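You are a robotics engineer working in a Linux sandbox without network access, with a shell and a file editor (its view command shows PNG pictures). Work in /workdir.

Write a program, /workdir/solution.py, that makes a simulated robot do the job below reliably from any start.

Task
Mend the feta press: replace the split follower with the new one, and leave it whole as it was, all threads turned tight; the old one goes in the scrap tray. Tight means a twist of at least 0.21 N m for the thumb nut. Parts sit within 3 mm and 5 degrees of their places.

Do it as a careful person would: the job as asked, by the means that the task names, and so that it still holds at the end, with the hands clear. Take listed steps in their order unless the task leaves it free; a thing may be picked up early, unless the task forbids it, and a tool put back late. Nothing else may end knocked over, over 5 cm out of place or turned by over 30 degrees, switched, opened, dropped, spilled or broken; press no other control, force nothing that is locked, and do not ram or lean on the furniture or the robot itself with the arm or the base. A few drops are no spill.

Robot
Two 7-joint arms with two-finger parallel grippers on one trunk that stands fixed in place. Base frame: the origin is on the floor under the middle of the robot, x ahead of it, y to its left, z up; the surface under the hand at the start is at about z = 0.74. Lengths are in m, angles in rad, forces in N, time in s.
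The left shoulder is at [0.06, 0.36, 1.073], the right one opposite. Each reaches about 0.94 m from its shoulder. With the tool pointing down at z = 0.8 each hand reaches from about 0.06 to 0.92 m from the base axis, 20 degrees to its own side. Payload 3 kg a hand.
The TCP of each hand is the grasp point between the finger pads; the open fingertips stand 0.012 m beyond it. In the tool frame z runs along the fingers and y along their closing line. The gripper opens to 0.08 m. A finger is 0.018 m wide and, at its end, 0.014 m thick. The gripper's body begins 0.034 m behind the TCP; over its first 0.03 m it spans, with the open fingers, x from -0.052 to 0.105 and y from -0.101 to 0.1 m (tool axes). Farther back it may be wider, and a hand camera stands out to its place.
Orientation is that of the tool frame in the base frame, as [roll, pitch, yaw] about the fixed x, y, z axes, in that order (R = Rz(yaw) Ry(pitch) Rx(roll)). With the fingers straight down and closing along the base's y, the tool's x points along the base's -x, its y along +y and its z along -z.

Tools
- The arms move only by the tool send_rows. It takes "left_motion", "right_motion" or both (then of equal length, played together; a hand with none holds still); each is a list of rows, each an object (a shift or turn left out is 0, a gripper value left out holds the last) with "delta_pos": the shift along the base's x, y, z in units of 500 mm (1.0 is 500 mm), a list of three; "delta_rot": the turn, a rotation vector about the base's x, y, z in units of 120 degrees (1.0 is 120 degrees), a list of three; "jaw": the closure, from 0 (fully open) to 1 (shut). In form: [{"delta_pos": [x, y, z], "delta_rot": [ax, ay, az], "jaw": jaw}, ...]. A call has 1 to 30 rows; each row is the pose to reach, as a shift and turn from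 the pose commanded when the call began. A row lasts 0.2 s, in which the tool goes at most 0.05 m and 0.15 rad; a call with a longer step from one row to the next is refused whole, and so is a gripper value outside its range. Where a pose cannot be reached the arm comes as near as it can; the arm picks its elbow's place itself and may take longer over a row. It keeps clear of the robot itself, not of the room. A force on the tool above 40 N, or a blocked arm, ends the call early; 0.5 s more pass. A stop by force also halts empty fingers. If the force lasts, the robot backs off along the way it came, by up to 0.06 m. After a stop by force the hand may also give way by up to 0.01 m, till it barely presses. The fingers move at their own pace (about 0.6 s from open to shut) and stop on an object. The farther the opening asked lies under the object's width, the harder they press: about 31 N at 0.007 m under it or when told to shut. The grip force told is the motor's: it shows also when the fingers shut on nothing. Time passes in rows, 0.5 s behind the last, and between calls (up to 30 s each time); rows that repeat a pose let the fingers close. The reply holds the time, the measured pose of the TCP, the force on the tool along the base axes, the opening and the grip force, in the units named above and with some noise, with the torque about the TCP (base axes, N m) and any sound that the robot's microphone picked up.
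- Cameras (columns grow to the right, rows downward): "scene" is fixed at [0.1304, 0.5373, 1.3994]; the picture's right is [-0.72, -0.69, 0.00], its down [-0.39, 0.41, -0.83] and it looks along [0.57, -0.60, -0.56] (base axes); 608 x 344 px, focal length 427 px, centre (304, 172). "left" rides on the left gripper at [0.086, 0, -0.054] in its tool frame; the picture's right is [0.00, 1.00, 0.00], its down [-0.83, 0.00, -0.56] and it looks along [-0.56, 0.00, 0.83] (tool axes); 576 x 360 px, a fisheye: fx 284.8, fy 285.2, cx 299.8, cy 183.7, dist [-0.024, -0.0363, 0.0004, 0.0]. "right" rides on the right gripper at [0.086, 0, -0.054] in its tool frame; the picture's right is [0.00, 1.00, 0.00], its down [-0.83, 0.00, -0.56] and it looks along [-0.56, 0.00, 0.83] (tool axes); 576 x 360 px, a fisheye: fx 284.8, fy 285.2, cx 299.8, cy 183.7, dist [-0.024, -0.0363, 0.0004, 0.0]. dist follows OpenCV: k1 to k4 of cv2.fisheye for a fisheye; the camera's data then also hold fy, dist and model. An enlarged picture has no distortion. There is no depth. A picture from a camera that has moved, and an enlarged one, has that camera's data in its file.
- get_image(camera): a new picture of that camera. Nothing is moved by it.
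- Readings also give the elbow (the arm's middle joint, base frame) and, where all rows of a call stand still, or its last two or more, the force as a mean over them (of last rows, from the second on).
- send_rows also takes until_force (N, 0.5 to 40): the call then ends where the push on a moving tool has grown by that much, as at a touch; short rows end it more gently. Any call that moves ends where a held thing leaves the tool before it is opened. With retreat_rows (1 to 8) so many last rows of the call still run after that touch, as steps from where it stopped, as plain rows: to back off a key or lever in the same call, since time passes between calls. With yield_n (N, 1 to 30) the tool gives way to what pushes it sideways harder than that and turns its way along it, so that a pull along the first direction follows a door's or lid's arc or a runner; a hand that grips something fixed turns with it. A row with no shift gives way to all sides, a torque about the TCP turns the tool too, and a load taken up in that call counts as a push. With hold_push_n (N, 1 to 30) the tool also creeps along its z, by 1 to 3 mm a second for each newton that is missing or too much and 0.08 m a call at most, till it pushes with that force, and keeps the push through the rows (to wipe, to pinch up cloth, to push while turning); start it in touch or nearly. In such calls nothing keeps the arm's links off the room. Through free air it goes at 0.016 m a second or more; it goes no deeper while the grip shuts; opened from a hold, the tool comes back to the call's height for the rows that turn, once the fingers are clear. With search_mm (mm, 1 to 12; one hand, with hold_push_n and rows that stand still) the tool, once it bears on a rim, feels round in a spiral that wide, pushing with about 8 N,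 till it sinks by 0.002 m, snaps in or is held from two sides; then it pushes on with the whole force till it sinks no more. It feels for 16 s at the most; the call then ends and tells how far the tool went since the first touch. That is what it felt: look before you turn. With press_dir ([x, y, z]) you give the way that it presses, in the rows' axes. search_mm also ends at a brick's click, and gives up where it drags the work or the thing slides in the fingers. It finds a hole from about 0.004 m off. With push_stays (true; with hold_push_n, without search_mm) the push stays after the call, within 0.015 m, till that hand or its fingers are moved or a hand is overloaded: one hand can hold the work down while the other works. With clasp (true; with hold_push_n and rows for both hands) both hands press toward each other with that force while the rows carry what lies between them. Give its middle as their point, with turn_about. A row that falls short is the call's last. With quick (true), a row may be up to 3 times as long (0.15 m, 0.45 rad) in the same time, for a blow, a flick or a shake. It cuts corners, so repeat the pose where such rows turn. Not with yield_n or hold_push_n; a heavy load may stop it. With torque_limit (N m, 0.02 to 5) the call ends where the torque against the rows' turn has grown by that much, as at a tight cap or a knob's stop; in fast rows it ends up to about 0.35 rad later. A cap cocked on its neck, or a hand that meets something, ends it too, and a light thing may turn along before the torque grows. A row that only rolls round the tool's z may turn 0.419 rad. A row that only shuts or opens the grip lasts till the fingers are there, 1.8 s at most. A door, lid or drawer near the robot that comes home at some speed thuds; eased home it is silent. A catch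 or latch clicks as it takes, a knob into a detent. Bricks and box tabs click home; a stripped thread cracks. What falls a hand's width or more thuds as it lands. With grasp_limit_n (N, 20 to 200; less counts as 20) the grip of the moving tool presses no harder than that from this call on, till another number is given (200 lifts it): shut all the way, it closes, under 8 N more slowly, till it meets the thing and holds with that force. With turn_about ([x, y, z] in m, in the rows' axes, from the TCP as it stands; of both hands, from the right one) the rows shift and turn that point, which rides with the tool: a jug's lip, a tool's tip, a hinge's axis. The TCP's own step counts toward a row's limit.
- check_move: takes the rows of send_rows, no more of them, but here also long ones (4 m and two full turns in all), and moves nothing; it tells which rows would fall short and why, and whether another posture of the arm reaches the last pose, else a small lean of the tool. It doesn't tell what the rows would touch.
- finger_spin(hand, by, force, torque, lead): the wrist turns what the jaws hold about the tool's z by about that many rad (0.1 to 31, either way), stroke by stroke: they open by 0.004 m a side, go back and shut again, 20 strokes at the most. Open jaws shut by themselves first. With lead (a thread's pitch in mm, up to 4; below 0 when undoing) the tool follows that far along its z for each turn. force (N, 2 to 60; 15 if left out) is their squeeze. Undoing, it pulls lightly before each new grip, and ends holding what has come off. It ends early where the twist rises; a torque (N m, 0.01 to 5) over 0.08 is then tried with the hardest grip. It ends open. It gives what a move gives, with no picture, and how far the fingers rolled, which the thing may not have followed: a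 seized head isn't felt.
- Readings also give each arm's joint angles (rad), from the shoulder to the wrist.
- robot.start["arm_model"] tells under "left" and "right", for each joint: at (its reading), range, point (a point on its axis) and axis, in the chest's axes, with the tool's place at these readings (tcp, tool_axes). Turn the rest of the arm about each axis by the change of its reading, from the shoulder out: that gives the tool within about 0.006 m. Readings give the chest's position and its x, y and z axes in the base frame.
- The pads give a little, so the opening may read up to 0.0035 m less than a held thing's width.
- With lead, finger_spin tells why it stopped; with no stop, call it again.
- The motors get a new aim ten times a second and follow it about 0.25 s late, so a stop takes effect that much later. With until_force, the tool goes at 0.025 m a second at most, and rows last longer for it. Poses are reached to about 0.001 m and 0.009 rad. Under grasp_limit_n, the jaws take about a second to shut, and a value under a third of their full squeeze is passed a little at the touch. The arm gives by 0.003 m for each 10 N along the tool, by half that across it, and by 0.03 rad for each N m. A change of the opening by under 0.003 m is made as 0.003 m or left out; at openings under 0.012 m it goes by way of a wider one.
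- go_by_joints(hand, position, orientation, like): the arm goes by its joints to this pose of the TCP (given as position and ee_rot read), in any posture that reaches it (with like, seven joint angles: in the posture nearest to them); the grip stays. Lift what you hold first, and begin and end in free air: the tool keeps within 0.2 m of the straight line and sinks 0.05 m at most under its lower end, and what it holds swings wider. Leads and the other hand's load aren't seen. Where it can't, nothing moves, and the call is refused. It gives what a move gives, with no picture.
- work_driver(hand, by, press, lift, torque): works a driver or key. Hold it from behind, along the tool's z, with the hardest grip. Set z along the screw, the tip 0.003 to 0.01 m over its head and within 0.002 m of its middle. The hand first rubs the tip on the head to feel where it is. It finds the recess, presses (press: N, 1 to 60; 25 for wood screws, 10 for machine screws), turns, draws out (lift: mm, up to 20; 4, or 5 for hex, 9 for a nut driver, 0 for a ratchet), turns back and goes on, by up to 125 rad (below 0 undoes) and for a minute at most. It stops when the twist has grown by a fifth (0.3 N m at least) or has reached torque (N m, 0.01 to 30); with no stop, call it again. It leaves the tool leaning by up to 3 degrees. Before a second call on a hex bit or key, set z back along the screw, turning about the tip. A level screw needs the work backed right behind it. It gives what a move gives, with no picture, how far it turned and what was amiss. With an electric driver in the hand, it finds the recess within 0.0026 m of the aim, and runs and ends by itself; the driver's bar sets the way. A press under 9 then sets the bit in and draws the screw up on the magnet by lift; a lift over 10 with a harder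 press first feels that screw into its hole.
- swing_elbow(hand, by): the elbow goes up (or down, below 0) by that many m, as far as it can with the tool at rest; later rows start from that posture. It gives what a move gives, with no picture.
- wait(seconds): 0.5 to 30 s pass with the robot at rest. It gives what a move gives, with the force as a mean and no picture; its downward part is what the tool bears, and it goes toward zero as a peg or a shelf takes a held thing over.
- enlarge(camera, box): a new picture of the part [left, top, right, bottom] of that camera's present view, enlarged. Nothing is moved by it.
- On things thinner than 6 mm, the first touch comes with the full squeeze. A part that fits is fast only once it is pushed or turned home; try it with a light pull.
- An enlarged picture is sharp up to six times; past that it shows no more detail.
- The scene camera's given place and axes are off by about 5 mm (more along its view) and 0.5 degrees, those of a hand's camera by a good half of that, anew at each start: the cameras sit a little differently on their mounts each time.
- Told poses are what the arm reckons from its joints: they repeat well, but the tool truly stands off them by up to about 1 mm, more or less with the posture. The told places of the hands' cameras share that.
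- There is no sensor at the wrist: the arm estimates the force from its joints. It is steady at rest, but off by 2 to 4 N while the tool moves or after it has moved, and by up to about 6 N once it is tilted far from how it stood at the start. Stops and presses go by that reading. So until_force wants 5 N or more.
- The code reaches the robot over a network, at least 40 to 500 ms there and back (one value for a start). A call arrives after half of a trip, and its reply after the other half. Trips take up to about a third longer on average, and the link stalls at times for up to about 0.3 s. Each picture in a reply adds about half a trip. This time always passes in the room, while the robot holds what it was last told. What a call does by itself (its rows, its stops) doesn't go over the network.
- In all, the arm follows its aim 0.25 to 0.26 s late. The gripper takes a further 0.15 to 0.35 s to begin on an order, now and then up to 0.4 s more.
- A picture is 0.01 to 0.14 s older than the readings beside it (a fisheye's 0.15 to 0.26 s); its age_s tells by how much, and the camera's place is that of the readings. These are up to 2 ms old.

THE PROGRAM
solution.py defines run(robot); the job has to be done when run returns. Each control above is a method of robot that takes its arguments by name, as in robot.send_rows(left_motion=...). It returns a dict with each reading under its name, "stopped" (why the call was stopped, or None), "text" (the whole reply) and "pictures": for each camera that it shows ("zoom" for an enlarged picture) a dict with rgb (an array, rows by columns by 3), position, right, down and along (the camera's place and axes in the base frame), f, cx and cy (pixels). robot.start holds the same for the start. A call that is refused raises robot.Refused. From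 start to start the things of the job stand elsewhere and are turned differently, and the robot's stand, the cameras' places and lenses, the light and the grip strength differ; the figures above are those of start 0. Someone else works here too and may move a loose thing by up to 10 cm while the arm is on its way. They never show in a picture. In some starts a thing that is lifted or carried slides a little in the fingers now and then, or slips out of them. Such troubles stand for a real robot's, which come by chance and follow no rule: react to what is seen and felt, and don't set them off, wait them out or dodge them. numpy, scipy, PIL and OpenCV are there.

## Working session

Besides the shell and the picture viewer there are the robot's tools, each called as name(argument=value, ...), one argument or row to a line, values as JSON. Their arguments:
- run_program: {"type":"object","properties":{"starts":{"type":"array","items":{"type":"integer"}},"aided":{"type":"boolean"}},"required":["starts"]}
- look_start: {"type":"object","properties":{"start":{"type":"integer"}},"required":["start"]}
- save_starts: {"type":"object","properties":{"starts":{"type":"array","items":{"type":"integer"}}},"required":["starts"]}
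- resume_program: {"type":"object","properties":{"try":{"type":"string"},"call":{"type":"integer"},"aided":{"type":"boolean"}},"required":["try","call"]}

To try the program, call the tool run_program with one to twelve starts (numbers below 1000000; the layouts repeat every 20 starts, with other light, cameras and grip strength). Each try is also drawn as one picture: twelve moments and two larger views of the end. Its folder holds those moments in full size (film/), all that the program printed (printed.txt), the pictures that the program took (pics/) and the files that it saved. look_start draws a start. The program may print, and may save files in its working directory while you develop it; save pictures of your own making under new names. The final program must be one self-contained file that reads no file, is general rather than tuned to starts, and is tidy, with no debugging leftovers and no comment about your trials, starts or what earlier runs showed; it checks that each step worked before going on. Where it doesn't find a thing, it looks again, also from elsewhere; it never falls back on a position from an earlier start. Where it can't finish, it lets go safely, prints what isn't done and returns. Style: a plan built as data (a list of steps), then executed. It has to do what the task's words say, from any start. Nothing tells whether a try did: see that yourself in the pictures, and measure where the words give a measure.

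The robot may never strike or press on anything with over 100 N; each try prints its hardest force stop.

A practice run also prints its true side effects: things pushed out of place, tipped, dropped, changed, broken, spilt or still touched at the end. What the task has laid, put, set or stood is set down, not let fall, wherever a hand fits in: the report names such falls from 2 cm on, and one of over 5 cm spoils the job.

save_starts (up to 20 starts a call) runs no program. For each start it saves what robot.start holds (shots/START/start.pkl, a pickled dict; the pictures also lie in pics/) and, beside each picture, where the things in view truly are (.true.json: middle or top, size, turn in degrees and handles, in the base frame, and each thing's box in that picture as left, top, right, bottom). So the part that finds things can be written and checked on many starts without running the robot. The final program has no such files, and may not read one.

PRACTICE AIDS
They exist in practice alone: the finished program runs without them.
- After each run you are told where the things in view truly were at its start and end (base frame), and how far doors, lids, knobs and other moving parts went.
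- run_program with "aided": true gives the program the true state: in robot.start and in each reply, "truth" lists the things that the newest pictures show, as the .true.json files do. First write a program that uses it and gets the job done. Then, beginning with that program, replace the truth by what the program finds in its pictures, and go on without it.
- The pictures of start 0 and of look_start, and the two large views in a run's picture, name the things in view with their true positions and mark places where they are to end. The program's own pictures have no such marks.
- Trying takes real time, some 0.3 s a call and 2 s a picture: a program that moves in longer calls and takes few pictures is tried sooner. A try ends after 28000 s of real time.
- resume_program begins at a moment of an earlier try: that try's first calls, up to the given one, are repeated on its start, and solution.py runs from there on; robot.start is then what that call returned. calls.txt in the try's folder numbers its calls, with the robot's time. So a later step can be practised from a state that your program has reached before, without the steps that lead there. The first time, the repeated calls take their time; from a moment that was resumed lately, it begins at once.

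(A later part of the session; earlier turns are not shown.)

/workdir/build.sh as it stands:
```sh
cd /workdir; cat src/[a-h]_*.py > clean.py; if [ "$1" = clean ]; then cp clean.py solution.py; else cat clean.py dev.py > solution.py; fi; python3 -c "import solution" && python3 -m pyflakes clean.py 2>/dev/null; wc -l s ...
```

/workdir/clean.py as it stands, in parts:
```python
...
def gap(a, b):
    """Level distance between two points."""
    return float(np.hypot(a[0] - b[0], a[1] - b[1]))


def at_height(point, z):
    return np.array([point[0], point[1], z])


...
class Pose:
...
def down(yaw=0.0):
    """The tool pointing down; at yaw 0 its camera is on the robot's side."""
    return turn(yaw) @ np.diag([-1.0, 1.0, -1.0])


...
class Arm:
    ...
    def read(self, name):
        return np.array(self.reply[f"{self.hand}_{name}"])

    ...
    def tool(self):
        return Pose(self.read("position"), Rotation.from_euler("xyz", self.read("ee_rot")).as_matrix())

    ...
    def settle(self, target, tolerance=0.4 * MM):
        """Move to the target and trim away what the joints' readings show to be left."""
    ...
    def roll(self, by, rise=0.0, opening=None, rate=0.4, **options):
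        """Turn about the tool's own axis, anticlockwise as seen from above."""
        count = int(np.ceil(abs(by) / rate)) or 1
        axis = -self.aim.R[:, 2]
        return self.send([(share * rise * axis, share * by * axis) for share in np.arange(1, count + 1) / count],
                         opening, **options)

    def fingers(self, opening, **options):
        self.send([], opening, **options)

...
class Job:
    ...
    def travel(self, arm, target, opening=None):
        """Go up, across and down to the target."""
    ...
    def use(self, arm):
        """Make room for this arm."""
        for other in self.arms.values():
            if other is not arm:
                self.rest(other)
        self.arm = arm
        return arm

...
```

View /workdir/runs/010_start12/film.png

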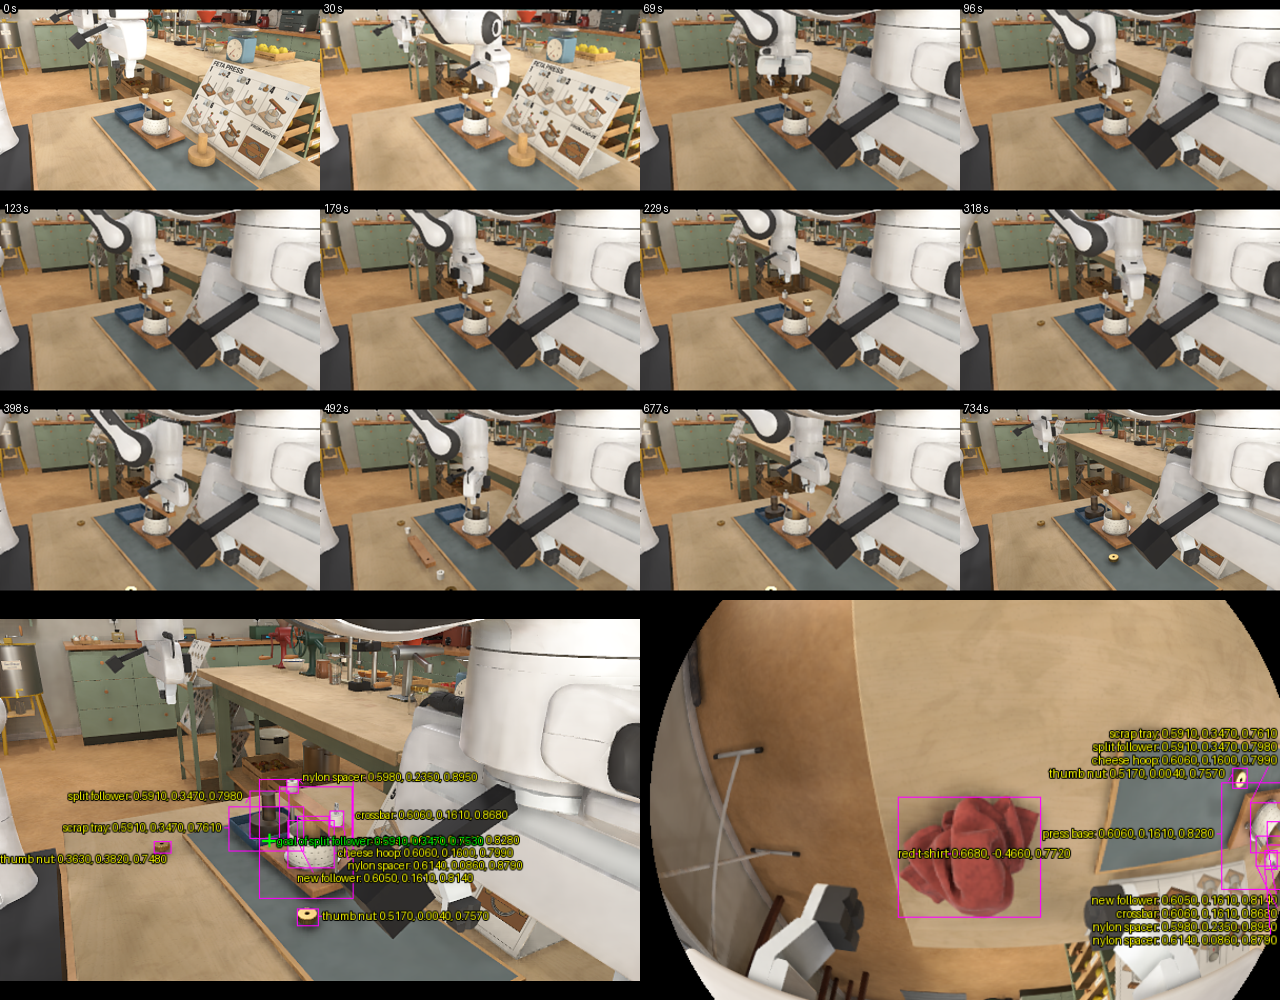

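```bash
cd /workdir/runs; awk '$1>=330 && $1<=385' 010_start6/log.txt | cut -c1-190 | grep -v "n2  \[" | tail -32; echo; awk '$1>=385 && $1<=450' 010_start4/log.txt | cut -c1-190 | grep -v "n2  \[" | head -20;  grep -c HEARD 010_*/log.txt; grep HEARD 010_*/log.txt | head -20
```

```text
 330.2 STEP set_aside right nut
 331.9   #194 r n2 o51 [574.5, -7.4, 958.7] y-0.00 e [-0.1, -0.0, 0.5] F [0.0, -0.7, 0.1] Tz -0.17 w51.2 j7 0.82 
 331.9  GAUGE 061_r_right_nut OK 0.82 [574.4, -7.3, 902.8] d [-0.0, 0.0, 0.5] yaw -2.6 tilt 0.6  TRUE d[-1.5, -0.3, 0.8] tilt 0
 334.9   #196 r n10  [574.0, -7.1, 916.7] y-0.00 e [-0.5, 0.3, -0.1] F [-0.6, 0.3, 0.9] Tz 0.12 w51.2 j7 0.86 
 334.9  GAUGE 062_r_right_nut OK 0.79 [574.7, -7.4, 902.5] d [0.3, -0.1, -0.3] yaw -2.6 tilt 0.5  TRUE d[-1.2, -0.4, 0.5] tilt 0
 338.5   #200 r n0 o0 [575.1, -7.3, 916.3] y-0.00 e [0.2, 0.1, -0.2] F [-1.2, 0.3, 0.0] Tz 0.06 w29.4 j7 0.86 
 339.9   #201 r n4  [575.1, -7.2, 928.7] y-0.00 e [0.2, 0.2, -0.3] F [-0.1, 0.1, -1.6] Tz -0.2 w29.4 j7 0.85 
 341.2   #202 r n3  [575.1, -7.5, 943.8] y-0.00 e [0.2, -0.1, -0.2] F [0.7, 0.6, -1.7] Tz -0.09 w29.4 j7 0.84 
 341.2  GAUGE 063_r_right_stud nothing
 345.0   #204 r n15  [575.0, -7.5, 916.2] y-0.00 e [0.1, -0.1, -0.3] F [0.5, 0.4, 0.3] Tz -0.05 w29.4 j7 0.86 
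 346.3   #205 r n0 o47 [575.0, -7.5, 916.2] y-0.00 e [0.1, -0.1, -0.3] F [0.6, 0.2, -0.1] Tz -0.05 w47.3 j7 0.86 
 347.7   #206 r n4  [574.8, -7.0, 958.2] y-0.00 e [-0.1, 0.4, -0.3] F [1.0, 0.0, -0.5] Tz 0.09 w47.3 j7 0.83 
 348.9   #207 r n2 o51 [574.7, -7.0, 958.1] y0.00 e [-0.1, 0.5, -0.3] F [1.0, -0.2, -0.2] Tz 0.1 w51.2 j7 0.83 
 348.9  GAUGE 064_r_right_nut OK 0.83 [575.0, -7.5, 902.7] d [0.3, 0.0, 0.3] yaw -2.5 tilt 0.6  TRUE d[-1.0, -0.6, 0.7] tilt 0
 351.9   #209 r n10  [575.5, -8.0, 916.5] y0.00 e [0.4, -0.4, -0.2] F [-0.1, 0.9, 0.5] Tz 0.14 w51.2 j7 0.86 
 351.9  GAUGE 065_r_right_nut OK 0.81 [574.8, -7.7, 902.5] d [-0.2, -0.2, -0.2] yaw -2.5 tilt 0.4  TRUE d[-1.2, -0.7, 0.5] tilt 0
 355.8   #213 r n1 o43 [575.5, -7.7, 916.2] y-0.35 e [0.7, -0.1, -0.3] F [-0.8, 0.1, -0.2] Tz 0.15 w43.4 j7 1.19 
 355.8  GAUGE 066_r_right_nut OK 0.78 [574.1, -7.0, 902.8] d [-0.7, 0.7, 0.3] yaw -2.5 tilt 0.7  TRUE d[-1.8, -0.1, 0.8] tilt 0
 360.2   #216 r n10 o0 [578.3, -9.8, 917.4] y2.45 e [0.0, 0.0, 0.0] F [3.5, -0.5, -0.8] Tz 0.15 w0.0 j7 -1.38 STOP stopped in row 9 (right hand): the held thing left the tool; the commanded 
 366.5   #218 r n19 o51 [573.2, -6.8, 959.0] y0.00 e [-1.0, 0.3, 0.2] F [-0.5, 0.0, 0.5] Tz 0.04 w51.0 j7 0.84 
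 366.5  GAUGE 067_r_right_nut OK 0.74 [559.4, 7.2, 903.7] d [-14.7, 14.2, 0.9] yaw -2.5 tilt 1.2  TRUE d[-2.5, 0.2, 1.7] tilt 0
 368.1   #220 r n2 o51 [558.0, 7.5, 960.1] y0.00 e [-1.7, 0.4, 0.4] F [0.9, 1.3, -0.4] Tz 0.14 w51.0 j7 0.87 
 368.1  GAUGE 068_r_right_nut OK 0.84 [560.3, 6.9, 902.8] d [0.9, -0.2, -0.9] yaw -2.5 tilt 0.6  TRUE d[-1.6, -0.1, 0.8] tilt 0
 371.1   #222 r n10  [558.8, 7.1, 917.0] y0.00 e [-1.6, 0.2, 0.2] F [-0.6, 0.0, 0.5] Tz 0.11 w51.0 j7 0.92 
 371.1  GAUGE 069_r_right_nut OK 0.81 [559.9, 7.4, 902.7] d [-0.4, 0.4, -0.2] yaw -2.5 tilt 0.5  TRUE d[-2.0, 0.4, 0.7] tilt 0
 374.8   #226 r n1 o43 [559.9, 7.5, 917.0] y-0.31 e [-0.1, 0.1, 0.3] F [0.7, -0.7, 0.5] Tz -0.12 w42.9 j7 1.19 
 374.8  GAUGE 070_r_right_nut OK 0.78 [559.5, 7.9, 902.8] d [-0.5, 0.5, 0.1] yaw -2.5 tilt 0.7  TRUE d[-2.4, 0.8, 0.8] tilt 0
 380.1   #229 r n10 o0 [561.1, 2.7, 918.1] y-2.59 e [0.0, 0.0, 0.0] F [-0.2, -10.5, 3.5] Tz -0.08 w29.1 j7 -2.49 STOP the hand fell short of its aim
 381.0 TROUBLE Trouble('the right hand was stopped: stopped in row 2 (right hand): the held thing left the tool; the commanded pose is now the measured one') 
 381.0 STEP recover
 383.8   #232 r n2 o43 [559.5, 7.8, 955.3] y-2.59 e [0.1, 0.3, 0.3] F [0.8, 0.3, -0.6] Tz 0.02 w42.6 j7 -2.50 
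 383.8 STEP set_aside right nut

 385.7   #191 r n3  [635.1, -60.6, 956.0] y-0.20 e [-0.1, -0.2, -0.5] F [0.8, 1.0, -0.2] Tz -0.04 w43.2 j7 0.89 
 385.7 STEP set_aside right nut
 388.2   #192 r n6 o51 [635.2, -60.8, 958.1] y0.40 e [-0.0, -0.4, -0.4] F [1.4, 0.0, 0.7] Tz -0.06 w51.3 j7 0.33 
 388.2  GAUGE 060_r_right_nut OK 0.76 [634.6, -60.1, 902.8] d [-0.5, 0.2, 0.3] yaw 15.8 tilt 0.8  TRUE d[-1.2, 0.9, 0.8] tilt 0
 391.8   #194 r n10  [634.6, -60.3, 916.3] y0.40 e [-0.2, -0.2, -0.5] F [-0.2, 1.3, 0.0] Tz 0.14 w51.3 j7 0.36 
 391.8  GAUGE 061_r_right_nut OK 0.74 [635.0, -60.4, 902.6] d [0.4, -0.3, -0.2] yaw 15.8 tilt 0.8  TRUE d[-0.9, 0.6, 0.6] tilt 0
 395.4   #197 r n0 o0 [635.2, -61.3, 916.3] y0.40 e [-0.0, -1.0, -0.3] F [1.6, -2.8, 0.0] Tz 0.12 w31.2 j7 0.36 
 397.1   #198 r n4  [635.5, -60.2, 928.6] y0.40 e [0.3, 0.1, -0.4] F [-0.6, -0.1, -0.3] Tz -0.14 w31.2 j7 0.35 
 398.6   #199 r n3  [635.2, -60.2, 943.4] y0.40 e [-0.0, 0.1, -0.6] F [1.3, 0.0, -1.8] Tz -0.08 w31.2 j7 0.34 
 398.6  GAUGE 062_r_right_stud FAIL 0.19 [641.5, -58.4, 907.0] d [-2.0, -3.3, 0.0] yaw 15.8 tilt 0.0  
 403.2   #201 r n15  [635.0, -59.4, 921.5] y0.40 e [0.0, 0.0, 0.0] F [0.5, 0.8, 0.1] Tz 0.12 w30.9 j7 0.35 STOP stopped in row 15 (right hand): the force on the tool changed by as much as wa
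 404.6   #202 r n0 o47 [635.0, -59.3, 921.4] y0.40 e [0.0, 0.1, -0.1] F [0.6, 0.9, -0.1] Tz 0.13 w47.1 j7 0.35 
 406.3   #203 r n4  [635.0, -59.2, 963.1] y0.40 e [0.0, 0.2, -0.4] F [1.2, 1.1, 0.3] Tz -0.23 w47.1 j7 0.32 
 408.4   #204 r n4 o51 [635.3, -59.7, 963.4] y0.00 e [-0.1, -0.4, -0.4] F [0.1, 0.2, -0.6] Tz -0.11 w51.0 j7 0.69 
 408.4  GAUGE 063_r_right_nut FAIL 0.13 [639.7, -46.9, 907.8] d [4.5, 12.4, -0.0] yaw 16.0 tilt 0.1  TRUE d[9.7, -18.9, 35.8] tilt 175
 410.9   #206 r n4  [562.4, 17.1, 1014.7] y0.00 e [-0.7, 0.0, -0.3] F [1.0, 0.6, -0.3] Tz -0.14 w51.0 j7 0.81 
 410.9  GAUGE 065_r_press OK 0.63 [620.4, 14.5, 749.0] d [0.6, 0.3, 0.0] yaw 9.4 tilt 0.0  TRUE d[0.4, 2.5, 0.0] tilt 0
 410.9  SEEK 064_r_seek_press True [620.4, 14.5, 749.0] cpu 6.8
 410.9  GAUGE 066_r_right_nut FAIL 0.18 [629.6, -70.8, 907.6] d [-3.0, -11.3, -0.2] yaw 9.4 tilt 0.2  TRUE d[-0.4, -42.8, 35.6] tilt 175
 421.3   #210 r n3  [573.3, -59.4, 1014.8] y0.00 e [0.7, 0.1, -0.2] F [0.6, -0.3, 0.6] Tz -0.17 w51.0 j7 0.65 
010_start12/log.txt:1
010_start15/log.txt:0
010_start18/log.txt:0
010_start2/log.txt:0
010_start4/log.txt:0
010_start5/log.txt:0
010_start6/log.txt:0
010_start7/log.txt:0
010_start12/log.txt: 707.1    HEARD ['heard: thud']
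```

```bash
cd /workdir; cat > exp1.py <<'EOF'


def run(robot):
    job=Job(robot); T=robot.start['truth']
    nuts=sorted([np.array(t['centre']) for t in T if t['name']=='thumb nut'],key=lambda c:c[1])
    key=int(round([t for t in T if t['name']=='press base'][0]['centre'][1]*1000))
    hand,n,lim={161:('left',1,200),-124:('right',0,200),34:('right',0,20),29:('left',1,25)}.get(key,('left',1,200))
    n=nuts[n]; arm=job.use(job.arms[hand]); L=open('log.txt','w')
    def tr(tag):
        g=robot.get_image(camera=hand)['truth']
        nn=[t for t in g if t['name']=='thumb nut' and gap(t['centre'],n)<0.06]
        bb=[t for t in g if t['name']=='press base']
        y=np.degrees(arm.tool.yaw)
        print(tag,'t%.0f'%arm.reply['time'],'aim %.1f hand %.1f'%(np.degrees(arm.aim.yaw),y),'nut',nn[0]['yaw'],'rel %.0f'%((y-nn[0]['yaw'])%45),'w%.1f'%(arm.opening*1000),'g',arm.read('grip_force'),'T',arm.read('wrist_torque').tolist(),'F',arm.read('force').tolist(),nn[0]['centre'],[(t['centre'][:2],t['yaw']) for t in bb],file=L,flush=True)
    job.travel(arm,Pose(at_height(n,0.95),down()),0.046)
    arm.roll(arm.middle_yaw-1.0-arm.yaw)
    arm.settle(Pose(at_height(n,0.909),arm.aim.R)); tr('start')
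    arm.fingers(0,grasp_limit_n=200); tr('grip')
    for i in range(14): arm.roll(0.03); tr('undo')
    for i in range(14): arm.roll(0.12); tr('undo')
    arm.fingers(0.043); tr('open'); arm.fingers(0,grasp_limit_n=lim); tr('grip')
    for i in range(10): arm.roll(-0.12); tr('do')
    for i in range(50): arm.roll(-0.04); tr('do')
    arm.fingers(0.043); tr('open'); arm.fingers(0,grasp_limit_n=200); tr('grip')
    for i in range(25): arm.roll(0.04); tr('undo')
    arm.fingers(0.043); tr('open')
EOF
sh build.sh clean; cat clean.py exp1.py > solution.py; python3 -c "import solution"
```

```text
1161 solution.py
```

run_program(
  starts=[12,15,2,1],
  aided=true,
)

```text
start 12: the program ran to its end; ended at 181 s after 246 calls; force stops 0; side effects: none; picture: runs/011_start12/film.png
truly, at the start (base frame, m): press base middle [0.604, 0.161, 0.828], turned -83.0 degrees; cheese hoop middle [0.604, 0.161, 0.799], turned -83.0 degrees; new follower middle [0.659, -0.058, 0.794], turned -10.0 degrees; crossbar middle [0.604, 0.161, 0.867], turned -83.0 degrees; nylon spacer middle [0.595, 0.236, 0.885], turned -83.0 degrees; nylon spacer middle [0.613, 0.087, 0.885], turned -83.0 degrees; thumb nut middle [0.595, 0.236, 0.903], turned -83.0 degrees; thumb nut middle [0.613, 0.087, 0.903], turned -83.0 degrees; split follower middle [0.604, 0.161, 0.814], turned -83.0 degrees; feta scrap top [0.591, 0.347, 0.753], turned -85.0 degrees; scrap tray middle [0.591, 0.347, 0.761], turned -85.0 degrees; press board middle [0.571, 0.09, 0.744], turned -85.0 degrees
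truly, at the end (base frame, m): press base middle [0.605, 0.161, 0.828], turned -83.0 degrees; cheese hoop middle [0.605, 0.161, 0.799], turned -83.0 degrees; new follower middle [0.66, -0.058, 0.794], turned -10.0 degrees; crossbar middle [0.604, 0.161, 0.867], turned -83.0 degrees; nylon spacer middle [0.596, 0.236, 0.885], turned -63.0 degrees; nylon spacer middle [0.613, 0.087, 0.885], turned -83.0 degrees; thumb nut middle [0.596, 0.236, 0.903], turned -26.0 degrees; thumb nut middle [0.613, 0.087, 0.903], turned -83.0 degrees; split follower middle [0.605, 0.161, 0.814], turned -83.0 degrees; feta scrap top [0.591, 0.347, 0.753], turned -85.0 degrees; scrap tray middle [0.591, 0.347, 0.761], turned -85.0 degrees; press board middle [0.572, 0.09, 0.744], turned -86.0 degrees; press leaflet middle [0.847, 0.001, 0.873], turned -90.0 degrees; red t-shirt middle [0.668, -0.466, 0.772], its own corners (two of the hem, then the upper outer ends) [[0.589, -0.47, 0.741], [0.661, -0.462, 0.741], [0.717, -0.564, 0.741], [0.613, -0.389, 0.741]], the middle of its top edge [0.752, -0.488, 0.745], 20% lying open

start 15: the program ran to its end; ended at 122 s after 246 calls; force stops 0; side effects: none; picture: runs/011_start15/film.png
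truly, at the start (base frame, m): press base middle [0.579, -0.124, 0.828], turned -104.0 degrees; cheese hoop middle [0.579, -0.124, 0.799], turned -104.0 degrees; new follower middle [0.59, -0.341, 0.794], turned -154.0 degrees; crossbar middle [0.579, -0.124, 0.867], turned -104.0 degrees; nylon spacer middle [0.597, -0.052, 0.885], turned -104.0 degrees; nylon spacer middle [0.561, -0.197, 0.885], turned -104.0 degrees; thumb nut middle [0.597, -0.052, 0.903], turned -104.0 degrees; thumb nut middle [0.561, -0.197, 0.903], turned -104.0 degrees; split follower middle [0.579, -0.124, 0.814], turned -104.0 degrees; feta scrap top [0.615, 0.108, 0.753], turned -88.0 degrees; press board middle [0.584, -0.148, 0.744], turned -88.0 degrees; scrap tray middle [0.615, 0.108, 0.761], turned -88.0 degrees; press leaflet middle [0.849, -0.125, 0.873], turned -93.0 degrees
truly, at the end (base frame, m): press base middle [0.579, -0.124, 0.828], turned -104.0 degrees; cheese hoop middle [0.579, -0.124, 0.799], turned -104.0 degrees; new follower middle [0.59, -0.341, 0.794], turned -154.0 degrees; crossbar middle [0.579, -0.123, 0.867], turned -104.0 degrees; nylon spacer middle [0.597, -0.051, 0.885], turned -104.0 degrees; nylon spacer middle [0.561, -0.196, 0.885], turned -90.0 degrees; thumb nut middle [0.597, -0.051, 0.903], turned -104.0 degrees; thumb nut middle [0.561, -0.197, 0.903], turned -66.0 degrees; split follower middle [0.579, -0.124, 0.814], turned -104.0 degrees; feta scrap top [0.615, 0.108, 0.753], turned -88.0 degrees; press board middle [0.584, -0.148, 0.744], turned -88.0 degrees; press leaflet middle [0.849, -0.125, 0.873], turned -93.0 degrees; scrap tray middle [0.615, 0.108, 0.761], turned -88.0 degrees

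start 2: the program ran to its end; ended at 153 s after 245 calls; force stops 0; side effects: none; picture: runs/011_start2/film.png
truly, at the start (base frame, m): press base middle [0.689, 0.029, 0.828], turned -95.0 degrees; cheese hoop middle [0.689, 0.029, 0.799], turned -95.0 degrees; new follower middle [0.678, -0.21, 0.794], turned 14.0 degrees; crossbar middle [0.689, 0.029, 0.867], turned -95.0 degrees; nylon spacer middle [0.695, 0.104, 0.885], turned -95.0 degrees; nylon spacer middle [0.683, -0.046, 0.885], turned -95.0 degrees; thumb nut middle [0.695, 0.104, 0.903], turned -95.0 degrees; thumb nut middle [0.683, -0.046, 0.903], turned -95.0 degrees; split follower middle [0.689, 0.029, 0.814], turned -95.0 degrees; feta scrap top [0.709, 0.235, 0.753], turned -88.0 degrees; press board middle [0.677, -0.021, 0.744], turned -88.0 degrees
truly, at the end (base frame, m): press base middle [0.689, 0.029, 0.828], turned -95.0 degrees; cheese hoop middle [0.689, 0.029, 0.799], turned -95.0 degrees; new follower middle [0.678, -0.21, 0.794], turned 14.0 degrees; crossbar middle [0.689, 0.029, 0.867], turned -94.0 degrees; nylon spacer middle [0.695, 0.103, 0.885], turned -61.0 degrees; nylon spacer middle [0.683, -0.046, 0.885], turned -95.0 degrees; thumb nut middle [0.696, 0.104, 0.903], turned -37.0 degrees; thumb nut middle [0.683, -0.046, 0.903], turned -95.0 degrees; split follower middle [0.689, 0.029, 0.814], turned -95.0 degrees; feta scrap top [0.709, 0.235, 0.753], turned -88.0 degrees; scrap tray middle [0.709, 0.235, 0.761], turned -88.0 degrees; press board middle [0.677, -0.021, 0.744], turned -88.0 degrees; press leaflet middle [0.953, 0.011, 0.873], turned -90.0 degrees; red t-shirt middle [0.768, -0.515, 0.772], its own corners (two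 of the hem, then the upper outer ends) [[0.689, -0.52, 0.741], [0.761, -0.511, 0.741], [0.818, -0.614, 0.741], [0.713, -0.439, 0.741]], the middle of its top edge [0.852, -0.538, 0.745], 20% lying open

start 1: the program ran to its end; ended at 189 s after 244 calls; force stops 0; side effects: none; picture: runs/011_start1/film.png
truly, at the start (base frame, m): press base middle [0.55, 0.136, 0.828], turned -89.0 degrees; cheese hoop middle [0.55, 0.136, 0.799], turned -89.0 degrees; new follower middle [0.574, -0.155, 0.794], turned -120.0 degrees; crossbar middle [0.55, 0.136, 0.867], turned -89.0 degrees; nylon spacer middle [0.549, 0.211, 0.885], turned -89.0 degrees; nylon spacer middle [0.551, 0.061, 0.885], turned -89.0 degrees; thumb nut middle [0.549, 0.211, 0.903], turned -89.0 degrees; thumb nut middle [0.551, 0.061, 0.903], turned -89.0 degrees; split follower middle [0.55, 0.136, 0.814], turned -89.0 degrees; feta scrap top [0.632, 0.324, 0.753], turned -90.0 degrees; press board middle [0.59, 0.069, 0.744], turned -90.0 degrees; scrap tray middle [0.632, 0.324, 0.761], turned -90.0 degrees
truly, at the end (base frame, m): press base middle [0.55, 0.136, 0.828], turned -90.0 degrees; cheese hoop middle [0.55, 0.136, 0.799], turned -90.0 degrees; new follower middle [0.574, -0.155, 0.794], turned -120.0 degrees; crossbar middle [0.55, 0.136, 0.867], turned -89.0 degrees; nylon spacer middle [0.55, 0.21, 0.885], turned -70.0 degrees; nylon spacer middle [0.551, 0.061, 0.885], turned -90.0 degrees; thumb nut middle [0.55, 0.211, 0.903], turned -33.0 degrees; thumb nut middle [0.551, 0.061, 0.903], turned -90.0 degrees; split follower middle [0.55, 0.136, 0.814], turned -90.0 degrees; feta scrap top [0.632, 0.324, 0.753], turned -90.0 degrees; scrap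 tray middle [0.632, 0.324, 0.761], turned -90.0 degrees; press board middle [0.59, 0.069, 0.744], turned -90.0 degrees; press leaflet middle [0.865, 0.063, 0.873], turned -90.0 degrees; red t-shirt middle [0.668, -0.416, 0.772], its own corners (two of the hem, then the upper outer ends) [[0.589, -0.42, 0.741], [0.661, -0.412, 0.741], [0.717, -0.514, 0.741], [0.613, -0.339, 0.741]], the middle of its top edge [0.752, -0.438, 0.745], 20% lying open
```

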